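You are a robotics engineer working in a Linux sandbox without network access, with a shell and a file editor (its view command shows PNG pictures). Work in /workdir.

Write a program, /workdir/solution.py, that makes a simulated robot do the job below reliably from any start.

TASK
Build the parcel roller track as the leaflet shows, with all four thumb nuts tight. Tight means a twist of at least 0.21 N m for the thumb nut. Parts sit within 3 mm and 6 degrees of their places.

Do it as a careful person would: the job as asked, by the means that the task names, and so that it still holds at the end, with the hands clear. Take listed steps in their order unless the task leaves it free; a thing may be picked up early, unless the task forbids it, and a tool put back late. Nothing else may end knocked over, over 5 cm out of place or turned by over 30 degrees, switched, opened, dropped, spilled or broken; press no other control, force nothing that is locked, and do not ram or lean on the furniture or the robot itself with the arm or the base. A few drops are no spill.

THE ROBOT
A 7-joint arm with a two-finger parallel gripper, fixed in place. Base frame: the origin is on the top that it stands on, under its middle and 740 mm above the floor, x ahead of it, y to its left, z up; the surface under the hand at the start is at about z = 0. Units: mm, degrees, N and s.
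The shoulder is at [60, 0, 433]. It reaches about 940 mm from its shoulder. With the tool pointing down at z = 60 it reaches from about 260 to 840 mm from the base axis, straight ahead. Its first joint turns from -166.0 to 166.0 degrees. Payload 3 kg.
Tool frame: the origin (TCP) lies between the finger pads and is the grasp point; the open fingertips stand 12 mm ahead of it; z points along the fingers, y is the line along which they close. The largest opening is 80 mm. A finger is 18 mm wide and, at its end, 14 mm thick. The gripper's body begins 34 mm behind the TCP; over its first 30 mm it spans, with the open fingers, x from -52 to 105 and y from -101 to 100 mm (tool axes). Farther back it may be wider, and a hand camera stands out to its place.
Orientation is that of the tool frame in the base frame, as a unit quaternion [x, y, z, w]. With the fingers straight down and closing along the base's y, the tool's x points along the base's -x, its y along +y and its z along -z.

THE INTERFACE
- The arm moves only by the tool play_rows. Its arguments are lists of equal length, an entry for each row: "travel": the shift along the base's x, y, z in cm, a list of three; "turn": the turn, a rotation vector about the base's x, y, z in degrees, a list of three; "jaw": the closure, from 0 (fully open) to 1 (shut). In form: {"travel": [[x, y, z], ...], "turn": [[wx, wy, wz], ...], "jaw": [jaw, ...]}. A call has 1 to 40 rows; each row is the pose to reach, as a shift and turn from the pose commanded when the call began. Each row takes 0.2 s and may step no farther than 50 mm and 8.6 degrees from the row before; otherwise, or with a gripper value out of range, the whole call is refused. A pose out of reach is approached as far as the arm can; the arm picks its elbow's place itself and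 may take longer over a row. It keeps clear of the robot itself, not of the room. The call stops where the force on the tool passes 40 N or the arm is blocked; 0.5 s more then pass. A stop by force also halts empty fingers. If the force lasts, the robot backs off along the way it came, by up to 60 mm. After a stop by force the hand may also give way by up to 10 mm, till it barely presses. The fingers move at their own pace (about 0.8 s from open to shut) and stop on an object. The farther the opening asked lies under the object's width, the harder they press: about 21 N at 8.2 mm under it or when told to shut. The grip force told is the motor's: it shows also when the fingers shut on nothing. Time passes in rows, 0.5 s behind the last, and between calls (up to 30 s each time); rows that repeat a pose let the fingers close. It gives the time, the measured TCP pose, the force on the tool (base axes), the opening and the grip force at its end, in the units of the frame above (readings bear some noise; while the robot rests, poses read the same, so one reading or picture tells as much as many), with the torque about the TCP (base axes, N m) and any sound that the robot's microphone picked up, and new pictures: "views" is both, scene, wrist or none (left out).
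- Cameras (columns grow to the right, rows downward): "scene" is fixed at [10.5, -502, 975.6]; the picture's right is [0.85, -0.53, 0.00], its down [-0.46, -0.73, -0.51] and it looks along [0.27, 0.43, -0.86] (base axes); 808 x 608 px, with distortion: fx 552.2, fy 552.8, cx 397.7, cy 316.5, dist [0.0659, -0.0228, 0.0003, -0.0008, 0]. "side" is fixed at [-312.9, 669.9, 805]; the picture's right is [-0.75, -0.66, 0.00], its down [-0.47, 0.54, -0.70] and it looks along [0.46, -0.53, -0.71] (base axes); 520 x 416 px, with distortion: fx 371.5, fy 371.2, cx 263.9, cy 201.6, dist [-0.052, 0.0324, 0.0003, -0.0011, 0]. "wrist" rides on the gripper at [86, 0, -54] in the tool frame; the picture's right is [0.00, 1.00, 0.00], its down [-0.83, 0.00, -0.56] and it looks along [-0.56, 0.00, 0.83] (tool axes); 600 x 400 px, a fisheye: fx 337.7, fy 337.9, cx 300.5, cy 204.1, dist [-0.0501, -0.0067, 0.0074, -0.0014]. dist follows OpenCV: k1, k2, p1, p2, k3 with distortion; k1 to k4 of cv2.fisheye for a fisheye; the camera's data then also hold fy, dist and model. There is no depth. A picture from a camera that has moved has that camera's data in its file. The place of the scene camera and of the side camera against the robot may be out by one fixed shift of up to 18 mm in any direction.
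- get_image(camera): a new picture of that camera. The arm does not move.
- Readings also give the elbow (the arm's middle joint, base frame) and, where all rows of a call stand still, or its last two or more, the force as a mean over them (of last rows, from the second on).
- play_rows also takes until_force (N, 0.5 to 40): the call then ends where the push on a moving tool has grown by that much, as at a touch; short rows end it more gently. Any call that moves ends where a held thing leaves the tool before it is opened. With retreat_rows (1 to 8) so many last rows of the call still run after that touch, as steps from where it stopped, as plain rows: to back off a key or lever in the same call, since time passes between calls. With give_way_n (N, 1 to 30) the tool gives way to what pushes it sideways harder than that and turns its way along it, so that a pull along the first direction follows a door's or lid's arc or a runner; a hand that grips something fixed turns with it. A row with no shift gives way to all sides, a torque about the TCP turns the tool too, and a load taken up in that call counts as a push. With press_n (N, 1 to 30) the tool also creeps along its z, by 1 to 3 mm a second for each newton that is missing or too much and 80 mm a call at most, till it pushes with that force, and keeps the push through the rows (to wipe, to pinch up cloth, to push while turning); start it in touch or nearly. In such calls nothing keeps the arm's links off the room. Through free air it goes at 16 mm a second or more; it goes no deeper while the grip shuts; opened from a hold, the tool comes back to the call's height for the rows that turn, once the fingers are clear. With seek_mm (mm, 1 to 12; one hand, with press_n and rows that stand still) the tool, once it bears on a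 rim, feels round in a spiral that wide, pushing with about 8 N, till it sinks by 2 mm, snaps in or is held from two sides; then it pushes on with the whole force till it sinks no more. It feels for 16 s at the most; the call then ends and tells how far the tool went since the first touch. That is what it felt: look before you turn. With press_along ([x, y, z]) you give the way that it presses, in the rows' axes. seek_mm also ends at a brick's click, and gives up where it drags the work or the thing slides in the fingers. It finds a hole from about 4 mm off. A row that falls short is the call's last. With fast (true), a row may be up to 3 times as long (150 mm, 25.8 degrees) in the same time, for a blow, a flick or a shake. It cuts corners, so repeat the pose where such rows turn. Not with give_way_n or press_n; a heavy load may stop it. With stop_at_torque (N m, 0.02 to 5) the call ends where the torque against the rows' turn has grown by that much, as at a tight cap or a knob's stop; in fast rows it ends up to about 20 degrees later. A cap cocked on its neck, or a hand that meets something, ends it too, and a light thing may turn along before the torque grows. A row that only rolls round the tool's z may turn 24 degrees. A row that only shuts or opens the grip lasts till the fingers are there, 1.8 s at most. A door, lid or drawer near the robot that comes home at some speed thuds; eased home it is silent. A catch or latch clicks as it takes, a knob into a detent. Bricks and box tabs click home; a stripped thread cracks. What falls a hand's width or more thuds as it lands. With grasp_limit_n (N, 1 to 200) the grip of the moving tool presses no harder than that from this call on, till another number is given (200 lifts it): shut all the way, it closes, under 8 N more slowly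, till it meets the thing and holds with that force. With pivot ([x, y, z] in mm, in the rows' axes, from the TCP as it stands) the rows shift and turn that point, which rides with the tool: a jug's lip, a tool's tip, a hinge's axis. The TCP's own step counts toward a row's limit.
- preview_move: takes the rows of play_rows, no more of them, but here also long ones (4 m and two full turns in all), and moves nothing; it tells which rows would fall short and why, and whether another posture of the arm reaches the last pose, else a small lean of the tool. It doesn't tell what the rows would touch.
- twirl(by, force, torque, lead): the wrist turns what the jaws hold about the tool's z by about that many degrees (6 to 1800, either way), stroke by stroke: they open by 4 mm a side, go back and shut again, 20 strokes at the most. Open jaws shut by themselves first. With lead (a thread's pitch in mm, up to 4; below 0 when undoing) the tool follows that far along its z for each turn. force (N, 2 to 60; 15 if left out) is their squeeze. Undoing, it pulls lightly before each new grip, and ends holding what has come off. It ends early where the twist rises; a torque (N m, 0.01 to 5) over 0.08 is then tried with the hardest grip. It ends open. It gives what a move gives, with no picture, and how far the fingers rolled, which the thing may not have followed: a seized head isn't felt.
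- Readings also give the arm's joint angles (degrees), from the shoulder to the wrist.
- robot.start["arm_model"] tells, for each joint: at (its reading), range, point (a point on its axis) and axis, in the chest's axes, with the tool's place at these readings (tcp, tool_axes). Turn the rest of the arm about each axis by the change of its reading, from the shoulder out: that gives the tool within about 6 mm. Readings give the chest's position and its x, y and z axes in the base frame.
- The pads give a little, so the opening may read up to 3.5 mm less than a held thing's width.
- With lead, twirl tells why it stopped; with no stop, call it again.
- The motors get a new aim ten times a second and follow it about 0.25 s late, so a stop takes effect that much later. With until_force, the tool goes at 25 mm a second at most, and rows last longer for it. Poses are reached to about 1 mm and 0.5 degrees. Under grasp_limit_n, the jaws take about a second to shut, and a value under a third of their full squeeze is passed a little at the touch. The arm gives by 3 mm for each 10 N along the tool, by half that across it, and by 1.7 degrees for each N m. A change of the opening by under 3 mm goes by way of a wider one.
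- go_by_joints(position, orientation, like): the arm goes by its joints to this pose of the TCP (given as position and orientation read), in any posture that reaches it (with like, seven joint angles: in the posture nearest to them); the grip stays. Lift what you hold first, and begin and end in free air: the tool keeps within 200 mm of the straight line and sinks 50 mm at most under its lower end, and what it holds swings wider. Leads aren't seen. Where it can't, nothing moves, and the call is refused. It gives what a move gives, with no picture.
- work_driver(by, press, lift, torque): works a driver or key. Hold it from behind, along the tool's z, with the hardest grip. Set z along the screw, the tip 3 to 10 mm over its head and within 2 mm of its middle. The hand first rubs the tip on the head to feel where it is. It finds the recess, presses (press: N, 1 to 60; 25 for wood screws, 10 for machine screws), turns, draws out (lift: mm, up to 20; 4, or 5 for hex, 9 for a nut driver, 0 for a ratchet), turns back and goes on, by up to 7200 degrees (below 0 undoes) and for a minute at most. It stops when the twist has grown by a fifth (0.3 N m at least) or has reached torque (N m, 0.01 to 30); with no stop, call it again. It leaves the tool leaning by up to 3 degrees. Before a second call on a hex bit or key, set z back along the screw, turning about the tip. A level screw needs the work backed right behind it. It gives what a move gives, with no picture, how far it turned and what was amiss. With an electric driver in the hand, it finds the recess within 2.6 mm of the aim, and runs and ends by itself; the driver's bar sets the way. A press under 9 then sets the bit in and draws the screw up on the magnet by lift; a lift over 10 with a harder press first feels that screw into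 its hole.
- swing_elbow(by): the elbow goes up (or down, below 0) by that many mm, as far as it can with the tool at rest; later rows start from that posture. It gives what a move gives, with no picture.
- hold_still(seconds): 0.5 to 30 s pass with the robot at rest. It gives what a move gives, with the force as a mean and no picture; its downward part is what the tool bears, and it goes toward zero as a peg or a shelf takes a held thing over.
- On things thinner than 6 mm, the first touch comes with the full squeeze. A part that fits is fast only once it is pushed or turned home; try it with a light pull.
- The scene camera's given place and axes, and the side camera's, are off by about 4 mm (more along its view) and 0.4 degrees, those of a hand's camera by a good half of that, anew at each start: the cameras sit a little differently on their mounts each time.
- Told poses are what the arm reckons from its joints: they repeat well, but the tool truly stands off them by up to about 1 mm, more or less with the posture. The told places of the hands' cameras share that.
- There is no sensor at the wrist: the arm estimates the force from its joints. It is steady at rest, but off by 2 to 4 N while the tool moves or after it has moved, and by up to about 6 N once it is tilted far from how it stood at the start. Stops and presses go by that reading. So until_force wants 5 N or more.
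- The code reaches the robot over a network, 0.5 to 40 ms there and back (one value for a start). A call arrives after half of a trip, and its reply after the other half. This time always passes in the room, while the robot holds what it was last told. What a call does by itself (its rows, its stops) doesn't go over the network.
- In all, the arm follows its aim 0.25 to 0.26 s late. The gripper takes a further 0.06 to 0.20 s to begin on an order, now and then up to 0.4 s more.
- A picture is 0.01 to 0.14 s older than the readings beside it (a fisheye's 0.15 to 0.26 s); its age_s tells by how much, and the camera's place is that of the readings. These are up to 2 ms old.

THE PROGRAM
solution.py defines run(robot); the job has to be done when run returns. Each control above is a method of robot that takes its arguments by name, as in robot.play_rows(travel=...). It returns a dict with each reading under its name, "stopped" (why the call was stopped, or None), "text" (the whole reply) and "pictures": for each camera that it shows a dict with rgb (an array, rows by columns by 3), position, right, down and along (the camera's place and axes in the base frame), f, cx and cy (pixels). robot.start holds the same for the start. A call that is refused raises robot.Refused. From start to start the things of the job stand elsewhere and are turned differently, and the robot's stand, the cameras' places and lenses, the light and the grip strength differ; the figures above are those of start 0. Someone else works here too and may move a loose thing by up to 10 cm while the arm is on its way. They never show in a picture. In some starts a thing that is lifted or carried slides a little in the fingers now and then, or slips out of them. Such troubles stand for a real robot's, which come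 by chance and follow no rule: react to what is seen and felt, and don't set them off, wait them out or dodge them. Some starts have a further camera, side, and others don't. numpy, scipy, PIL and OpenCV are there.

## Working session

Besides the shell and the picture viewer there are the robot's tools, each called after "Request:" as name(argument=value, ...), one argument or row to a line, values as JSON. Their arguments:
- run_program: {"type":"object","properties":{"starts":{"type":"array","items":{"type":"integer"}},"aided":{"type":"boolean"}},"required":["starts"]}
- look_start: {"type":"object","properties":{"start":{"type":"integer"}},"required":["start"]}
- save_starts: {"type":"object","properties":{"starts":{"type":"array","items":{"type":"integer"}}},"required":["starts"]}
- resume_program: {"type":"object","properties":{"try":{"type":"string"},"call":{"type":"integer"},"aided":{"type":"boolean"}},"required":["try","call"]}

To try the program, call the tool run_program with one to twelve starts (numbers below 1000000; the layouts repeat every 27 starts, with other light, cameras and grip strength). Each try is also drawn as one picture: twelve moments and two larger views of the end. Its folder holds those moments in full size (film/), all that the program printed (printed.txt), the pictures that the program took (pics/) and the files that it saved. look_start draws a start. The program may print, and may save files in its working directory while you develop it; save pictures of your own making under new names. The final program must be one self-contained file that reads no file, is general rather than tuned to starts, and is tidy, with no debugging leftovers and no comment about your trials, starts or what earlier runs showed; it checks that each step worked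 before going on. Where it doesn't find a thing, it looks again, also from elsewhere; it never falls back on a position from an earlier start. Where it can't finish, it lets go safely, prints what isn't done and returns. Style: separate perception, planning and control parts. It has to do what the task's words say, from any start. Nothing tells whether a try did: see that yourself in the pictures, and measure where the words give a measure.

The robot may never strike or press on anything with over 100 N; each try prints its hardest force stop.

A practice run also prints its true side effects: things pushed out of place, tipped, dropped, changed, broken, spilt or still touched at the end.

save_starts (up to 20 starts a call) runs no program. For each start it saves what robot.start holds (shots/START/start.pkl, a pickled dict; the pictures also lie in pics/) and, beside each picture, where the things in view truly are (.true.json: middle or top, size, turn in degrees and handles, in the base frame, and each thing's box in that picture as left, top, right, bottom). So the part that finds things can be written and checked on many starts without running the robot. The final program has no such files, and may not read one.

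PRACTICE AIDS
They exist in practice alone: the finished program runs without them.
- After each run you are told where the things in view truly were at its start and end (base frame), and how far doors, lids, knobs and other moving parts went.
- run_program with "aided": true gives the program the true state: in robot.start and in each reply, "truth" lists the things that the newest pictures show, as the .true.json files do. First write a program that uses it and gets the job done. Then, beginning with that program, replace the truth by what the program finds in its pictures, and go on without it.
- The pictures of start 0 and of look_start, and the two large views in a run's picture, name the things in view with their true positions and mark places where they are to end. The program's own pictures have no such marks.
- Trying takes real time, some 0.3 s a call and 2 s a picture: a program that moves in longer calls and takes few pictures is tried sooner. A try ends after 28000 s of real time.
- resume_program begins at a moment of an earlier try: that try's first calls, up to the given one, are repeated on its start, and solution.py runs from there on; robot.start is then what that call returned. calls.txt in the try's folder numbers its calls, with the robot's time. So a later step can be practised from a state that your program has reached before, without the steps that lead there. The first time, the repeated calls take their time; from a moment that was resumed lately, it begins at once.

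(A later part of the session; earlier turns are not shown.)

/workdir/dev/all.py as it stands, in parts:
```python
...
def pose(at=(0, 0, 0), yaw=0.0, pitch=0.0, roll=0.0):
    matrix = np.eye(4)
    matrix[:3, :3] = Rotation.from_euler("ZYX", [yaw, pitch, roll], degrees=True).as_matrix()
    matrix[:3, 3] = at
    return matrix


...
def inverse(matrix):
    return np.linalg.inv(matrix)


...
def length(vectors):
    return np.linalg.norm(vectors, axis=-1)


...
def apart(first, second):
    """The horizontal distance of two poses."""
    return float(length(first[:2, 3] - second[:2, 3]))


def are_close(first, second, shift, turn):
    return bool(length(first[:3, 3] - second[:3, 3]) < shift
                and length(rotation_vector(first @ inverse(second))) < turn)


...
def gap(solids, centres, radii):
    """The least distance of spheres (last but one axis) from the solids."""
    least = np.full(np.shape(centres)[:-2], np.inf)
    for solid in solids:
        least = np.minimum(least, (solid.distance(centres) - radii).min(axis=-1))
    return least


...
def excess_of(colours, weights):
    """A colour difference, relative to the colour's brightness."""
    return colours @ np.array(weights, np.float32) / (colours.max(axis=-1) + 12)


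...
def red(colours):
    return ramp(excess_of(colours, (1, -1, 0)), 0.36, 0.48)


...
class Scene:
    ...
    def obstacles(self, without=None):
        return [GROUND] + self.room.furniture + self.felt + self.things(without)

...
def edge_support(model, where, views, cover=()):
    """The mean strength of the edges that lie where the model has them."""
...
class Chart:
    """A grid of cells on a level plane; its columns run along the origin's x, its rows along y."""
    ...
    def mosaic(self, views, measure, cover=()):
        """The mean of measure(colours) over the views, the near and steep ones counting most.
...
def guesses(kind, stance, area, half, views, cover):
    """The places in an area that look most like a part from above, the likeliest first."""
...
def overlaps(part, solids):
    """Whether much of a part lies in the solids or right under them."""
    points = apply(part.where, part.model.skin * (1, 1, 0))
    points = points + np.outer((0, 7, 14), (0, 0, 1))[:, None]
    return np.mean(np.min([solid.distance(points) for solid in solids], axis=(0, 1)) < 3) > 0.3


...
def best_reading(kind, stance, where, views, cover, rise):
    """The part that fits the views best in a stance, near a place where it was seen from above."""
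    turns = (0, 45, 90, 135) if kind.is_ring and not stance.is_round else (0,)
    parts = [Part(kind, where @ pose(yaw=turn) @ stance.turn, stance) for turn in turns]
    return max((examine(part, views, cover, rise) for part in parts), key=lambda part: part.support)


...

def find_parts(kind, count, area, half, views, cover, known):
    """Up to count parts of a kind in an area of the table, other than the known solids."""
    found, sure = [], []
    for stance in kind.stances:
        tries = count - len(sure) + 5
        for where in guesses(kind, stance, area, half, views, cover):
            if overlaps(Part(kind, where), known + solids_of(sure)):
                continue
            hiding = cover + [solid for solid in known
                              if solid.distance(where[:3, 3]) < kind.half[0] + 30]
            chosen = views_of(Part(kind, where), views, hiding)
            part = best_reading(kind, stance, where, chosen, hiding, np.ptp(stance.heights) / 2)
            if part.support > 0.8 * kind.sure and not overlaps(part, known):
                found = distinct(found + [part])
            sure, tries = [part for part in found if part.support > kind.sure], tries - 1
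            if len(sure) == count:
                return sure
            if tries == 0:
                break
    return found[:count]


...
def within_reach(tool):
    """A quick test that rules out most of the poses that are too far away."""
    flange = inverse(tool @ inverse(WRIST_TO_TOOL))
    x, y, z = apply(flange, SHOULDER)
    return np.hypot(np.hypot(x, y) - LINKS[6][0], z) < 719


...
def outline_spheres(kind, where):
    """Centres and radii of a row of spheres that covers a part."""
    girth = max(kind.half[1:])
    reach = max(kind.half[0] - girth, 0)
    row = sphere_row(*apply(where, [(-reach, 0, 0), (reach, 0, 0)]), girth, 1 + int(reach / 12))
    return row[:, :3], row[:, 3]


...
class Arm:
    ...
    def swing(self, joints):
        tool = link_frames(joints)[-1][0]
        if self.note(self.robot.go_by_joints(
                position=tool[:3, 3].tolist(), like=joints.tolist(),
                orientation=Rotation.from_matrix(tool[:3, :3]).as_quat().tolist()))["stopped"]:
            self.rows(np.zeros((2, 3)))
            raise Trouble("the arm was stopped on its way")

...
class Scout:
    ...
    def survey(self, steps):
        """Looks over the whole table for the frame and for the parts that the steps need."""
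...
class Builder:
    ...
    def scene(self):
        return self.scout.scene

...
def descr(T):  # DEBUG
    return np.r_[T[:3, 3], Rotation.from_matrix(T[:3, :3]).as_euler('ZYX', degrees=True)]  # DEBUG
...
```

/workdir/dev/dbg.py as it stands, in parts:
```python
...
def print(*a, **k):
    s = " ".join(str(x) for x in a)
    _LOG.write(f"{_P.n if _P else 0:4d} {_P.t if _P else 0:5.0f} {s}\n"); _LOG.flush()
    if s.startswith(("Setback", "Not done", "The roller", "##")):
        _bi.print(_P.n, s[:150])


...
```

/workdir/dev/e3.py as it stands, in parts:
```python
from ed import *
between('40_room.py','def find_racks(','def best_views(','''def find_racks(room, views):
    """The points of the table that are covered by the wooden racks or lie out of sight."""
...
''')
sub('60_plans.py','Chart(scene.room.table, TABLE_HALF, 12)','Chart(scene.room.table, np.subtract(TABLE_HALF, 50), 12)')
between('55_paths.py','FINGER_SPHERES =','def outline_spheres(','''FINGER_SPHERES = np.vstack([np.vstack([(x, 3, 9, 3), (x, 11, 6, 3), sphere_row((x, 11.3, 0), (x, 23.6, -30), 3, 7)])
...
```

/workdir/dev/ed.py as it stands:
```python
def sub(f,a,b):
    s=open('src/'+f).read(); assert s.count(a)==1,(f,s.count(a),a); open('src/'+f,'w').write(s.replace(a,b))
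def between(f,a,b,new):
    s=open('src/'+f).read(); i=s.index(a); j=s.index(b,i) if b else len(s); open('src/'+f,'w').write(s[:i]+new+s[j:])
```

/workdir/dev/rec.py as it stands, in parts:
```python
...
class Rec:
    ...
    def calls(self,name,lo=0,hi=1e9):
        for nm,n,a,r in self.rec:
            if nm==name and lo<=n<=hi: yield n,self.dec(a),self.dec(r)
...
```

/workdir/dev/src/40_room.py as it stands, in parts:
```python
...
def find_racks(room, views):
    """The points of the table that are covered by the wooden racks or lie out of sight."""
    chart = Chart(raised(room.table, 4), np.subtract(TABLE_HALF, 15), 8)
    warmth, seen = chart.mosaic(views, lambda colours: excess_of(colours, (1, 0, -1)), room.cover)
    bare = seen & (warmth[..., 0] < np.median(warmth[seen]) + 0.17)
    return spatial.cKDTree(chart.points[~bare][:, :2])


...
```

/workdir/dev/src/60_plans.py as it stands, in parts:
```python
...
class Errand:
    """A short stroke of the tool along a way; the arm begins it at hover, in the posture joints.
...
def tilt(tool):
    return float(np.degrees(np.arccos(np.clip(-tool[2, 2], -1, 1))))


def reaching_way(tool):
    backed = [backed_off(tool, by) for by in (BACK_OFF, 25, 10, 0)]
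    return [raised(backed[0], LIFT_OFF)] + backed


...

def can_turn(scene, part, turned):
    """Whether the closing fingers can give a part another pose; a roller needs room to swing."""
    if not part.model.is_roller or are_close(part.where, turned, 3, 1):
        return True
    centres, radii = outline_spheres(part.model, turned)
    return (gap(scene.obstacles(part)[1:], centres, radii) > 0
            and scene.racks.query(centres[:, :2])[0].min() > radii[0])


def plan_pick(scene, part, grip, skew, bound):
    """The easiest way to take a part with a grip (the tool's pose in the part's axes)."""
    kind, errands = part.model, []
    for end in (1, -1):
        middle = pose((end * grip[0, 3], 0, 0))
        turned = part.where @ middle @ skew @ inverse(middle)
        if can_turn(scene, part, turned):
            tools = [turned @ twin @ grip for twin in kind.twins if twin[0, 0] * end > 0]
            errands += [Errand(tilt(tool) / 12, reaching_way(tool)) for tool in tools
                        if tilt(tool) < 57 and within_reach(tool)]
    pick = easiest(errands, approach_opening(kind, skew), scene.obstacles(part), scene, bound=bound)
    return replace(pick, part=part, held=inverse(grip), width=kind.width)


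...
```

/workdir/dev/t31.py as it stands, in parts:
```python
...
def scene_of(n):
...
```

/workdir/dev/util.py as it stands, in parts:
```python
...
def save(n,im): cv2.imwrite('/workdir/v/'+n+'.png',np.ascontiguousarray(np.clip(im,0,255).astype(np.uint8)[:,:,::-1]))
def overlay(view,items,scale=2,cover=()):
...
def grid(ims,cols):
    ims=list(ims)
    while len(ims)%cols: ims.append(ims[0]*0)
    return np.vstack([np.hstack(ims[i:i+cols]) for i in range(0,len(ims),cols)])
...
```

```bash
cd /workdir/dev; export OMP_NUM_THREADS=1; cat > t57.py <<'EOF'
from t56 import *
sc=scene_of(62); p=min(sc.loose,key=lambda p:length(p.where[:2,3]-(385,772)))
sc.loose=[q for q in sc.loose if q is p or not q.model.is_roller]
print([(q.model.name,descr(q.where).round()) for q in sc.loose if apart(q.where,p.where)<200])
for s in (43,-43,22,-22):
  for k in (49,-49,40,-40):
    m=pose((s,0,0)); T=p.where@m@pose(yaw=k)@inverse(m); c,r=outline_spheres(p.model,T)
    print(s,k,descr(T)[[0,1,3]].round(),round(gap(sc.obstacles(p)[1:],c,r)),sc.racks.query(c[:,:2])[0].round())
_,vs=survey(62); ch=Chart(pose((380,740,4)),(200,150),0.6); im,_=ch.mosaic(vs,lambda c:c,sc.room.cover); im=np.uint8(np.clip(im,0,255)).copy()
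for q in sc.racks.data: cv2.circle(im,tuple(((q-(180,590))/0.6).astype(int)),2,(255,0,255),-1)
save('a',im[::-1])
EOF
python3 t57.py; sed 's/; the commanded pose[^[]*/ /; s/stopped in row//; s/  */ /g' ../runs/036_start8/log.txt | cut -c1-150 | sed -n 3,20p
```

```text
[('steel roller', array([385., 772.,  15., 155.,  -1.,  -0.])), ('end stop', array([ 335.,  690.,   33., -180.,   -0.,   -0.]))]
43 49 [ 385.  808. -156.] 73 [128. 110.  96.  85.  75.  65.]
43 -49 [358. 749. 106.] -17 [ 4.  4. 20. 44. 68. 92.]
43 40 [ 387.  801. -165.] 76 [117. 100.  88.  81.  74.  68.]
43 -40 [364. 751. 115.] -15 [ 2.  1. 23. 45. 68. 91.]
-43 49 [ 385.  736. -156.] 1 [69. 46. 25. 14.  4.  2.]
-43 -49 [412. 795. 106.] 29 [ 44.  53.  71.  92. 115. 139.]
-43 40 [ 383.  743. -165.] 17 [68. 46. 29. 23. 16. 10.]
-43 -40 [406. 793. 115.] 31 [ 47.  53.  68.  88. 110. 133.]
22 49 [ 385.  790. -156.] 55 [112.  94.  79.  68.  58.  47.]
22 -49 [371. 760. 106.] -10 [  2.   7.  31.  55.  79. 104.]
22 40 [ 386.  787. -165.] 61 [104.  86.  74.  67.  60.  53.]
22 -40 [374. 761. 115.] -5 [ 12.  10.  33.  56.  78. 101.]
-22 49 [ 385.  754. -156.] 19 [82. 60. 42. 31. 21. 11.]
-22 -49 [399. 784. 106.] 14 [ 28.  36.  56.  79. 103. 127.]
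-22 40 [ 384.  757. -165.] 31 [79. 58. 44. 37. 30. 24.]
-22 -40 [396. 783. 115.] 18 [ 34.  38.  55.  77. 100. 123.]
 41 87 ## case steel roller [386. 770. 15.] 27
 44 107 see [384.4 772. 15.2 152.5 0.4 0. ] [-1.2 1.8 0.7] 0.56 0.56
 44 107 pick 34 [-43. 7.5 -24. ] 27 75 [ 66. 68. -2. 69. -22. 19. -114.]
 47 116 see [384.7 771.8 15. 152.4 -0.8 0. ] [ 0.3 -0.2 -0.2] 0.47 0.38
 50 121 stop: 13: the force on the tool changed by as much as was asked [422.5 749.3 25. ]
 50 121 miss [-0.2 0.1 3.6]
 53 125 Setback: something was in the way of the fingers at the steel roller.
 57 134 see [384.6 772.1 15.3 152.5 0.3 0. ] [-0.1 0.2 0.3] 0.57 0.57
 57 134 pick 36 [ 0. 7.5 24. ] 27 75 [ 67. 68. 0. 69. 16. 17. -53.]
 62 146 see [384.8 771.6 14.3 152.5 -0.1 0. ] [ 0.3 -0.5 -0.9] 0.5 0.52
 65 151 stop: 13: the force on the tool changed by as much as was asked [383. 769.7 24.4]
 65 151 miss [-0.1 -0.1 3.2]
 66 152 gap 29.7
 68 155 place 1 4 [ 50. 27. 4. 130. 26. 42. -150.]
 72 161 held [ 4.1 -0.4 -0.6 -0.1 1. -0. ] 0.44
 72 161 frame 0.6 0.56
 77 172 wiggled to -5.8
 78 173 held [-0.2 0.3 -0.6 0. 0.4 -0. ] 0.49
```

View /workdir/v/a.png

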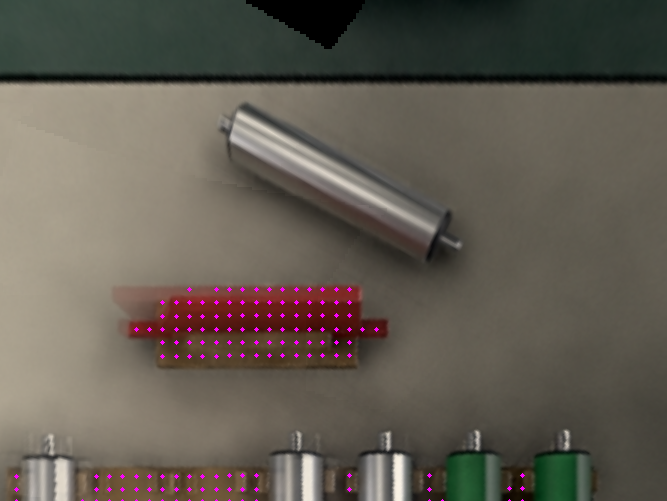

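```bash
cd /workdir/dev; export OMP_NUM_THREADS=1; cat > e4.py <<'EOF'
from ed import *
sub('40_room.py','''    warmth, seen = chart.mosaic(views, lambda colours: excess_of(colours, (1, 0, -1)), room.cover)
''','''    warmth, seen = chart.mosaic(
        views, lambda colours: excess_of(colours, (1, 0, -1)) - red(colours), room.cover)
''')
between('60_plans.py','def can_turn(','def plan_pick(','''def turning_cost(scene, part, turned):
    """A cost for giving a part another pose by the closing fingers; a roller needs room to swing."""
    if not part.model.is_roller or are_close(part.where, turned, 3, 1):
        return 0.0
    centres, radii = outline_spheres(part.model, turned)
    if gap(scene.obstacles(part)[1:], centres, radii) < 0:
        return np.inf
    return 12.0 * (scene.racks.query(centres[:, :2])[0].min() < radii[0])


''')
sub('60_plans.py','''        if can_turn(scene, part, turned):
            tools = [turned @ twin @ grip for twin in kind.twins if twin[0, 0] * end > 0]
            errands += [Errand(tilt(tool) / 12, reaching_way(tool)) for tool in tools
                        if tilt(tool) < 57 and within_reach(tool)]
''','''        cost = turning_cost(scene, part, turned)
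        tools = [turned @ twin @ grip for twin in kind.twins if twin[0, 0] * end > 0]
        errands += [Errand(cost + tilt(tool) / 12, reaching_way(tool)) for tool in tools
                    if cost < bound and tilt(tool) < 57 and within_reach(tool)]
''')
EOF
python3 e4.py; (python3 t31.py 2 8 13 > o1.txt 2>&1 &); python3 t31.py 24 23 4; cat o1.txt; python3 build.py dbg.py tgt.py
```

```text
24 1 1 4 11 9 9 7 15s0r19p12t22k18 5 16s22r4p0t12k10 2 3 6 3 1 2 1/120(2) 3/120(2) 7/120(5) 6/120(2) 19s
23 1 1 4 10 9 9 9 5 10 32s-0r6p0t16k10 1 1 6 [spacer [ 216. -221.    8.] rescue 14 down 5 plain 1] 4 3 1/120(2) 1/120(2) 6/120(6) 4/120(4) 20s
4 1 1 8 20s-0r4p24t24k15 9 9 8 4 6 5 1 1 5 3 6 2 1/120(2) 1/120(2) 4/120(6) 3/120(3) 12s
2 7 27s-22r8p0t13k0 8 21s0r8p0t30k0 7 11 12 6 10 8 2 2 10 4 6 2 1/120(2) 1/120(2) 8/60(9) 4/120(5) 20s
8 1 1 5 5 9 7 45s-43r8p24t26k49 4 7 10 2 3 7 4 5 2 1/120(2) 1/120(2) 5/120(6) 12/120(3) 16s
```

Request:
run_program(
  starts=[2,13,23,26],
  aided=true,
)

```text
start 2: the program ran to its end; ended at 228 s after 108 calls; force stops 0; side effects: none; picture: runs/038_start2/film.png
truly, at the start (base frame, mm): track frame middle [304.0, 156.0, 45.0], turned -91.0 degrees; steel roller middle [97.0, 322.0, 15.0], turned 7.0 degrees; steel roller middle [260.0, 450.0, 23.0], turned 0.0 degrees; steel roller middle [355.0, 693.0, 15.0], turned 78.0 degrees; steel roller middle [438.0, 267.0, 15.0], turned 177.0 degrees; brake roller middle [630.0, 504.0, 15.0], turned -7.0 degrees; steel roller middle [155.0, 331.0, 15.0], turned 0.0 degrees; brake roller middle [551.0, 451.0, 15.0], turned 0.0 degrees; end stop middle [335.0, 590.0, 33.0], turned -90.0 degrees; keeper bar middle [370.0, -92.0, 20.0], turned 0.0 degrees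; guide rail middle [370.0, -176.0, 24.0], turned 0.0 degrees; keeper bar middle [370.0, -134.0, 20.0], turned 0.0 degrees; guide rail middle [370.0, -218.0, 24.0], turned 0.0 degrees; spacer middle [426.0, -3.0, 10.0], turned 100.0 degrees; spacer middle [595.0, -216.0, 10.0], turned 106.0 degrees; spacer middle [568.0, -269.0, 10.0], turned 56.0 degrees
truly, at the end (base frame, mm): track frame middle [303.0, 156.0, 45.0], turned -91.0 degrees; steel roller middle [97.0, 322.0, 15.0], turned 7.0 degrees; steel roller middle [260.0, 450.0, 23.0], turned 0.0 degrees; steel roller middle [355.0, 693.0, 15.0], turned 78.0 degrees; steel roller middle [305.0, 296.0, 34.0], turned 89.0 degrees; brake roller middle [303.0, 128.0, 34.0], turned 89.0 degrees; steel roller middle [155.0, 331.0, 15.0], turned 0.0 degrees; brake roller middle [551.0, 451.0, 15.0], turned 0.0 degrees; end stop middle [335.0, 590.0, 33.0], turned -90.0 degrees; keeper bar middle [370.0, -92.0, 20.0], turned 0.0 degrees; guide rail middle [370.0, -176.0, 24.0], turned 0.0 degrees; keeper bar middle [370.0, -134.0, 20.0], turned 0.0 degrees; guide rail middle [370.0, -218.0, 24.0], turned 0.0 degrees; spacer middle [426.0, -3.0, 10.0], turned 100.0 degrees; spacer middle [595.0, -216.0, 10.0], turned 106.0 degrees; spacer middle [568.0, -269.0, 10.0], turned 56.0 degrees
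36 ## case steel roller [437. 266.  15.] 22
45 Setback: the steel roller was not where it had been seen.
76 ## ok
76 ## case brake roller [625. 505.  19.] 17
107 ## ok
108 The roller track is built and its four nuts are tight.
108 ## robot 228 s, real 368 s, cpu 68 s

start 13: the program ran to its end; ended at 155 s after 70 calls; force stops 0; side effects: none; picture: runs/038_start13/film.png
truly, at the start (base frame, mm): track frame middle [446.0, 47.0, 45.0], turned -136.0 degrees; steel roller middle [347.0, 317.0, 15.0], turned 178.0 degrees; steel roller middle [635.0, 268.0, 23.0], turned -45.0 degrees; steel roller middle [679.0, 240.0, 23.0], turned -45.0 degrees; steel roller middle [714.0, 205.0, 23.0], turned -45.0 degrees; brake roller middle [785.0, 134.0, 23.0], turned -45.0 degrees; steel roller middle [750.0, 170.0, 23.0], turned -45.0 degrees; brake roller middle [621.0, -8.0, 15.0], turned -36.0 degrees; end stop middle [796.0, 322.0, 33.0], turned -135.0 degrees; keeper bar middle [338.0, -185.0, 20.0], turned -45.0 degrees; guide rail middle [279.0, -245.0, 24.0], turned -45.0 degrees; keeper bar middle [308.0, -215.0, 20.0], turned -45.0 degrees; guide rail middle [249.0, -274.0, 24.0], turned -45.0 degrees; spacer middle [179.0, -471.0, 10.0], turned 77.0 degrees; spacer middle [124.0, -406.0, 10.0], turned -130.0 degrees; spacer middle [3.0, -289.0, 10.0], turned -107.0 degrees
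truly, at the end (base frame, mm): track frame middle [446.0, 47.0, 45.0], turned -136.0 degrees; steel roller middle [347.0, 317.0, 15.0], turned 178.0 degrees; steel roller middle [635.0, 268.0, 23.0], turned -45.0 degrees; steel roller middle [679.0, 240.0, 23.0], turned -45.0 degrees; steel roller middle [714.0, 205.0, 23.0], turned -45.0 degrees; brake roller middle [785.0, 134.0, 23.0], turned -45.0 degrees; steel roller middle [750.0, 170.0, 23.0], turned -45.0 degrees; brake roller middle [424.0, 28.0, 34.0], turned 44.0 degrees; end stop middle [796.0, 322.0, 33.0], turned -135.0 degrees; keeper bar middle [338.0, -185.0, 20.0], turned -45.0 degrees; guide rail middle [279.0, -245.0, 24.0], turned -45.0 degrees; keeper bar middle [308.0, -215.0, 20.0], turned -45.0 degrees; guide rail middle [249.0, -274.0, 24.0], turned -45.0 degrees; spacer middle [179.0, -471.0, 10.0], turned 77.0 degrees; spacer middle [124.0, -406.0, 10.0], turned -130.0 degrees; spacer middle [3.0, -289.0, 10.0], turned -107.0 degrees
38 ## case brake roller [620.  -7.  15.] 23
69 ## ok
70 The roller track is built and its four nuts are tight.
70 ## robot 155 s, real 258 s, cpu 57 s

start 23: the program ran to its end; ended at 182 s after 92 calls; force stops 0; side effects: none; picture: runs/038_start23/film.png
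truly, at the start (base frame, mm): track frame middle [302.0, 268.0, 45.0], turned -88.0 degrees; steel roller middle [-11.0, 644.0, 15.0], turned -33.0 degrees; steel roller middle [110.0, 540.0, 15.0], turned 18.0 degrees; steel roller middle [260.0, 600.0, 23.0], turned 0.0 degrees; steel roller middle [310.0, 600.0, 23.0], turned 0.0 degrees; brake roller middle [410.0, 600.0, 23.0], turned 0.0 degrees; steel roller middle [360.0, 600.0, 23.0], turned 0.0 degrees; brake roller middle [547.0, 594.0, 19.0], turned -86.0 degrees; end stop middle [285.0, 740.0, 33.0], turned -90.0 degrees; keeper bar middle [320.0, 58.0, 20.0], turned 0.0 degrees; guide rail middle [319.0, -27.0, 24.0], turned 0.0 degrees; keeper bar middle [320.0, 16.0, 20.0], turned 0.0 degrees; guide rail middle [362.0, -140.0, 14.0], turned -178.0 degrees; spacer middle [216.0, -221.0, 8.0], turned -7.0 degrees; spacer middle [273.0, -248.0, 10.0], turned 166.0 degrees; spacer middle [339.0, -270.0, 10.0], turned -61.0 degrees
truly, at the end (base frame, mm): track frame middle [302.0, 268.0, 45.0], turned -88.0 degrees; steel roller middle [-11.0, 644.0, 15.0], turned -33.0 degrees; steel roller middle [110.0, 540.0, 15.0], turned 18.0 degrees; steel roller middle [260.0, 600.0, 23.0], turned 0.0 degrees; steel roller middle [310.0, 600.0, 23.0], turned 0.0 degrees; brake roller middle [410.0, 600.0, 23.0], turned 0.0 degrees; steel roller middle [360.0, 600.0, 23.0], turned 0.0 degrees; brake roller middle [547.0, 594.0, 19.0], turned -86.0 degrees; end stop middle [285.0, 740.0, 33.0], turned -90.0 degrees; keeper bar middle [320.0, 58.0, 20.0], turned 0.0 degrees; guide rail middle [319.0, -27.0, 24.0], turned 0.0 degrees; keeper bar middle [320.0, 16.0, 20.0], turned 0.0 degrees; guide rail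 middle [362.0, -140.0, 14.0], turned -178.0 degrees; spacer middle [-6.0, 465.0, 10.0], turned 72.0 degrees; spacer middle [273.0, -248.0, 10.0], turned 166.0 degrees; spacer middle [339.0, -270.0, 10.0], turned -61.0 degrees
40 ## case spacer [ 216. -221.    8.] 15
52 Setback: regrip.
92 ## ok
92 The roller track is built and its four nuts are tight.
92 ## robot 182 s, real 282 s, cpu 45 s

start 26: the program ran to its end; ended at 229 s after 116 calls; force stops 0; side effects: none; picture: runs/038_start26/film.png
truly, at the start (base frame, mm): track frame middle [333.0, 36.0, 45.0], turned -88.0 degrees; steel roller middle [210.0, 350.0, 23.0], turned 0.0 degrees; steel roller middle [260.0, 350.0, 23.0], turned 0.0 degrees; steel roller middle [310.0, 350.0, 23.0], turned 0.0 degrees; steel roller middle [360.0, 350.0, 23.0], turned 0.0 degrees; brake roller middle [460.0, 350.0, 23.0], turned 0.0 degrees; steel roller middle [34.0, 314.0, 15.0], turned 15.0 degrees; brake roller middle [615.0, 370.0, 15.0], turned 22.0 degrees; end stop middle [335.0, 490.0, 33.0], turned -90.0 degrees; keeper bar middle [370.0, -192.0, 20.0], turned 0.0 degrees; guide rail middle [370.0, -276.0, 24.0], turned 0.0 degrees; keeper bar middle [370.0, -234.0, 20.0], turned 0.0 degrees; guide rail middle [411.0, -347.0, 15.0], turned 0.0 degrees; spacer middle [108.0, -450.0, 10.0], turned -80.0 degrees; spacer middle [290.0, -519.0, 10.0], turned 35.0 degrees; spacer middle [498.0, -388.0, 10.0], turned 74.0 degrees
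truly, at the end (base frame, mm): track frame middle [333.0, 36.0, 45.0], turned -88.0 degrees; steel roller middle [210.0, 350.0, 23.0], turned 0.0 degrees; steel roller middle [260.0, 350.0, 23.0], turned 0.0 degrees; steel roller middle [310.0, 350.0, 23.0], turned 0.0 degrees; steel roller middle [360.0, 350.0, 23.0], turned 0.0 degrees; brake roller middle [460.0, 350.0, 23.0], turned 0.0 degrees; steel roller middle [34.0, 314.0, 15.0], turned 15.0 degrees; brake roller middle [615.0, 370.0, 15.0], turned 22.0 degrees; end stop middle [335.0, 490.0, 33.0], turned -90.0 degrees; keeper bar middle [370.0, -192.0, 20.0], turned 0.0 degrees; guide rail middle [370.0, -276.0, 24.0], turned 0.0 degrees; keeper bar middle [370.0, -234.0, 20.0], turned 0.0 degrees; guide rail middle [138.0, 539.0, 6.0], turned -180.0 degrees; spacer middle [108.0, -450.0, 10.0], turned -80.0 degrees; spacer middle [290.0, -519.0, 10.0], turned 35.0 degrees; spacer middle [498.0, -388.0, 10.0], turned 74.0 degrees
37 ## case guide rail [ 410. -347.   14.] 15
51 Setback: regrip.
81 Setback: the guide rail was not where it had been seen.
116 ## ok
116 The roller track is built and its four nuts are tight.
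116 ## robot 229 s, real 350 s, cpu 57 s
```

```bash
cd /workdir; cat > dev/lg.sh <<'EOF'
#!/bin/bash
# lg.sh run lo hi
awk -v lo=${2:-0} -v hi=${3:-99999} '$1>=lo && $1<=hi' /workdir/runs/*$1/log.txt | sed 's/; the commanded pose[^[]*/ /; s/stopped in row//; s/the force on the tool //; s/changed by as much as was asked/asked/; s/  */ /g' | cut -c1-${4:-130}
EOF
chmod +x dev/lg.sh; dev/lg.sh 038_start2 36 62; echo; dev/lg.sh 038_start13 38 52; echo; dev/lg.sh 038_start23 40 80; echo; dev/lg.sh 038_start26 37 116
```

```text
 36 73 gauge [-0. 0.7 -0. ] 0.5
 36 73 ## case steel roller [437. 266. 15.] 22
 38 96 see [438.2 267.1 15.3 86.7 -1.2 -0. ] [1.6 0.8 0.7] 0.52 0.52 0
 38 96 pick 15 [0. 7.5 0. ] 12 32 [ 55. 30. -15. 147. 2. -6. -46.]
 41 105 see [439.1 267.6 15.7 89.2 2.2 0. ] [0.9 0.5 0.4] 0.31 0.13 0
 45 112 search [(array([439.4, 210. , 13. , 87.6, -0. , -0. ]), 0.45)]
 45 112 Setback: the steel roller was not where it had been seen.
 48 122 see [440.3 209.7 16. 87. -0.6 0. ] [ 0.9 -0.3 3.1] 0.55 0.55 0
 48 122 pick 13 [0. 7.5 0. ] 12 36 [ 48. 29. -15. 153. 1. -10. -52.]
 51 129 see [439.2 209.2 13.9 87.3 -0.2 0. ] [-1. -0.5 -2.1] 0.47 0.49 0
 54 134 stop: 12: asked [437.6 209.7 28.6]
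 54 134 miss [0.4 1.4 7.2]
 56 136 stop: 4: asked [434.6 209.8 32.4]
 56 136 miss [ 0.4 1.3 11.6]
 59 140 miss [0. 0.6 0.2]
 60 141 gap 29.4
 62 143 place 1 4 [ 49. 16. 1. 157. -1. 7. 52.]

 38 76 gauge [0.1 0.5 0. ] 0.56
 38 76 ## case brake roller [620. -7. 15.] 23
 41 102 see [620.5 -7.7 15. 54.5 0.4 -0. ] [ 0.8 -0.3 -0.4] 0.61 0.61 0
 41 102 pick 28 [22. 7.5 12. ] 13 62 [ 10. 37. -7. 129. 2. 1. -12.]
 46 119 see [620.3 -7.8 14.8 54.3 0.1 -0. ] [-0.2 -0. -0.2] 0.56 0.52 0
 50 125 miss [ 0. 0.2 -0.4]
 51 126 gap 29.8

 40 85 gauge [-1.2 -0.6 0. ] 0.53
 40 85 ## case spacer [ 216. -221. 8.] 15
 43 97 see [ 215.9 -220.8 9.1 -89.6 89.1 -172.2] [0.2 0.7 1.3] 0.55 0.55 2
 43 97 pick 14 [-11. 0.2 -61.2] 28 27 [ -61. 22. -0. 154. 33. 31. -176.]
 46 102 see [ 216.6 -221.1 8.1 -83.7 89.5 -167.6] [ 0.7 -0.4 -1.1] 0.52 0.61 2
 49 108 miss [ 0.1 -0.2 0.4]
 50 109 gap 15.8
 52 112 Setback: regrip.
 53 113 set down [ 16.4 535. 18.4] 34
 67 144 search [(array([ 17.2, 534.8, 9.2, -0. , -0. , 0. ]), 0.43)]
 69 147 see [ 17.3 534.5 11.1 -0. -0. 0. ] [ 0.1 -0.3 1.9] 0.58 0.58 0
 69 147 pick 1 [ 0. 11. 0.] 0 27 [ 94. 35. 1. 127. -1. 19. 96.]
 72 152 see [ 17.3 534.7 10.2 -0. -0. 0. ] [-0. 0.2 -0.9] 0.49 0.43 0
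 75 158 miss [-0.2 -0.4 -0.2]
 76 159 gap 16.2
 78 161 place 0 2 [ 71. 23. -1. 142. 1. 15. 97.]

 37 79 gauge [-1.3 0.1 -0.1] 0.5
 37 79 ## case guide rail [ 410. -347. 14.] 15
 42 103 see [ 410.2 -347.7 13.6 -0.1 0.2 68.5] [-0.1 -1. -0.3] 0.4 0.38 1
 42 103 pick 15 [-0.1 0. 0. ] 0 25 [-45. 30. 1. 135. -1. 14. -44.]
 45 109 see [ 410.1 -347.4 14. -0.1 0.1 68.5] [-0.1 0.2 0.4] 0.43 0.47 1
 48 114 miss [-0.1 -0.1 0.4]
 49 115 gap 11.4
 51 118 Setback: regrip.
 52 119 set down [149. 511. 51.9] 45
 68 151 search [(array([154.5, 483.1, 4.2, 16.7, -0. , -0. ]), 0.39)]
 73 163 see [155.2 483.6 5.4 16.9 0.2 -0. ] [0.6 0.5 1.3] 0.38 0.53 0
 73 163 pick 14 [-0. 6.5 0. ] 0 25 [ 78. 33. 1. 135. -1. 13. 62.]
 77 170 see [155.2 483.6 5.3 16.9 0.2 -0. ] [ 0. 0. -0.1] 0.37 0.31 0
 81 176 search [(array([153.9, 482.5, 5. , 16.6, -0.7, -0. ]), 0.57)]
 81 176 Setback: the guide rail was not where it had been seen.
 86 183 see [155.4 484.4 3.8 16.8 0. -0. ] [ 1.5 1.9 -1.2] 0.57 0.55 0
 86 183 pick 23 [-0. 6.5 0. ] 0 25 [ 80. 33. -1. 134. 1. 13. 61.]
 89 188 see [155.6 484.1 4.7 16.9 0.1 -0. ] [ 0.2 -0.3 0.9] 0.47 0.31 0
 92 194 stop: 13: asked [155.3 485. 12.1]
 92 194 miss [-0. -1. 0.9]
 93 195 gap 18.5
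 95 198 place 8 1 [ 23. 14. -23. 158. -149. -11. 58.]
 101 206 held [ 0. 0. 0.3 -0.1 -0.1 -0. ] 0.64
 101 206 frame 1.2 0.61
 101 206 set down [139.1 538.8 19.1] 0
 116 229 search []
 116 229 ## ok
 116 229 The roller track is built and its four nuts are tight.
 116 229 ## robot 229 s, real 350 s, cpu 57 s
```

```bash
cd /workdir/dev; export OMP_NUM_THREADS=1; cat > t54.py <<'EOF'
from rec import *
r=Rec('038_start26')
ims=[]
for n,a,res in r.calls('examine',73,77):
    if a[3]: 
        print(n,[v.number for v in a[1]],[round(edge_support(res.model,res.where,[v],a[2]),2) for v in a[1]]); ims=[overlay(v,[(res.model,res.where)],1) for v in a[1]]
for n,a,res in r.calls('find_parts',110,120):
    kind,count,area,half,views,cover,known=a; T=pose((138,539,6),0)
    ims+=[overlay(v,[(kind,T)],1) for v in views]
    for st in kind.stances[:1]:
        for w in guesses(kind,st,area,half,views,cover)[:4]:
            p=best_reading(kind,st,w,views,cover,10); print(descr(w),descr(p.where),p.support,overlaps(p,known))
save('a',grid(ims,3))
EOF
python3 t54.py
```

```text
73 [70, 73] [0.3, 0.53]
77 [70, 73, 77] [0.3, 0.53, 0.31]
[-10.89 535.51  16.     0.     0.     0.  ] [ 40.17 537.94   4.3    0.07   0.15   0.  ] 0.2858845779880363 False
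[ 80.11 532.01  16.     0.     0.     0.  ] [121.85 537.96   4.38   0.01  -0.02   0.  ] 0.33752069293528486 False
```

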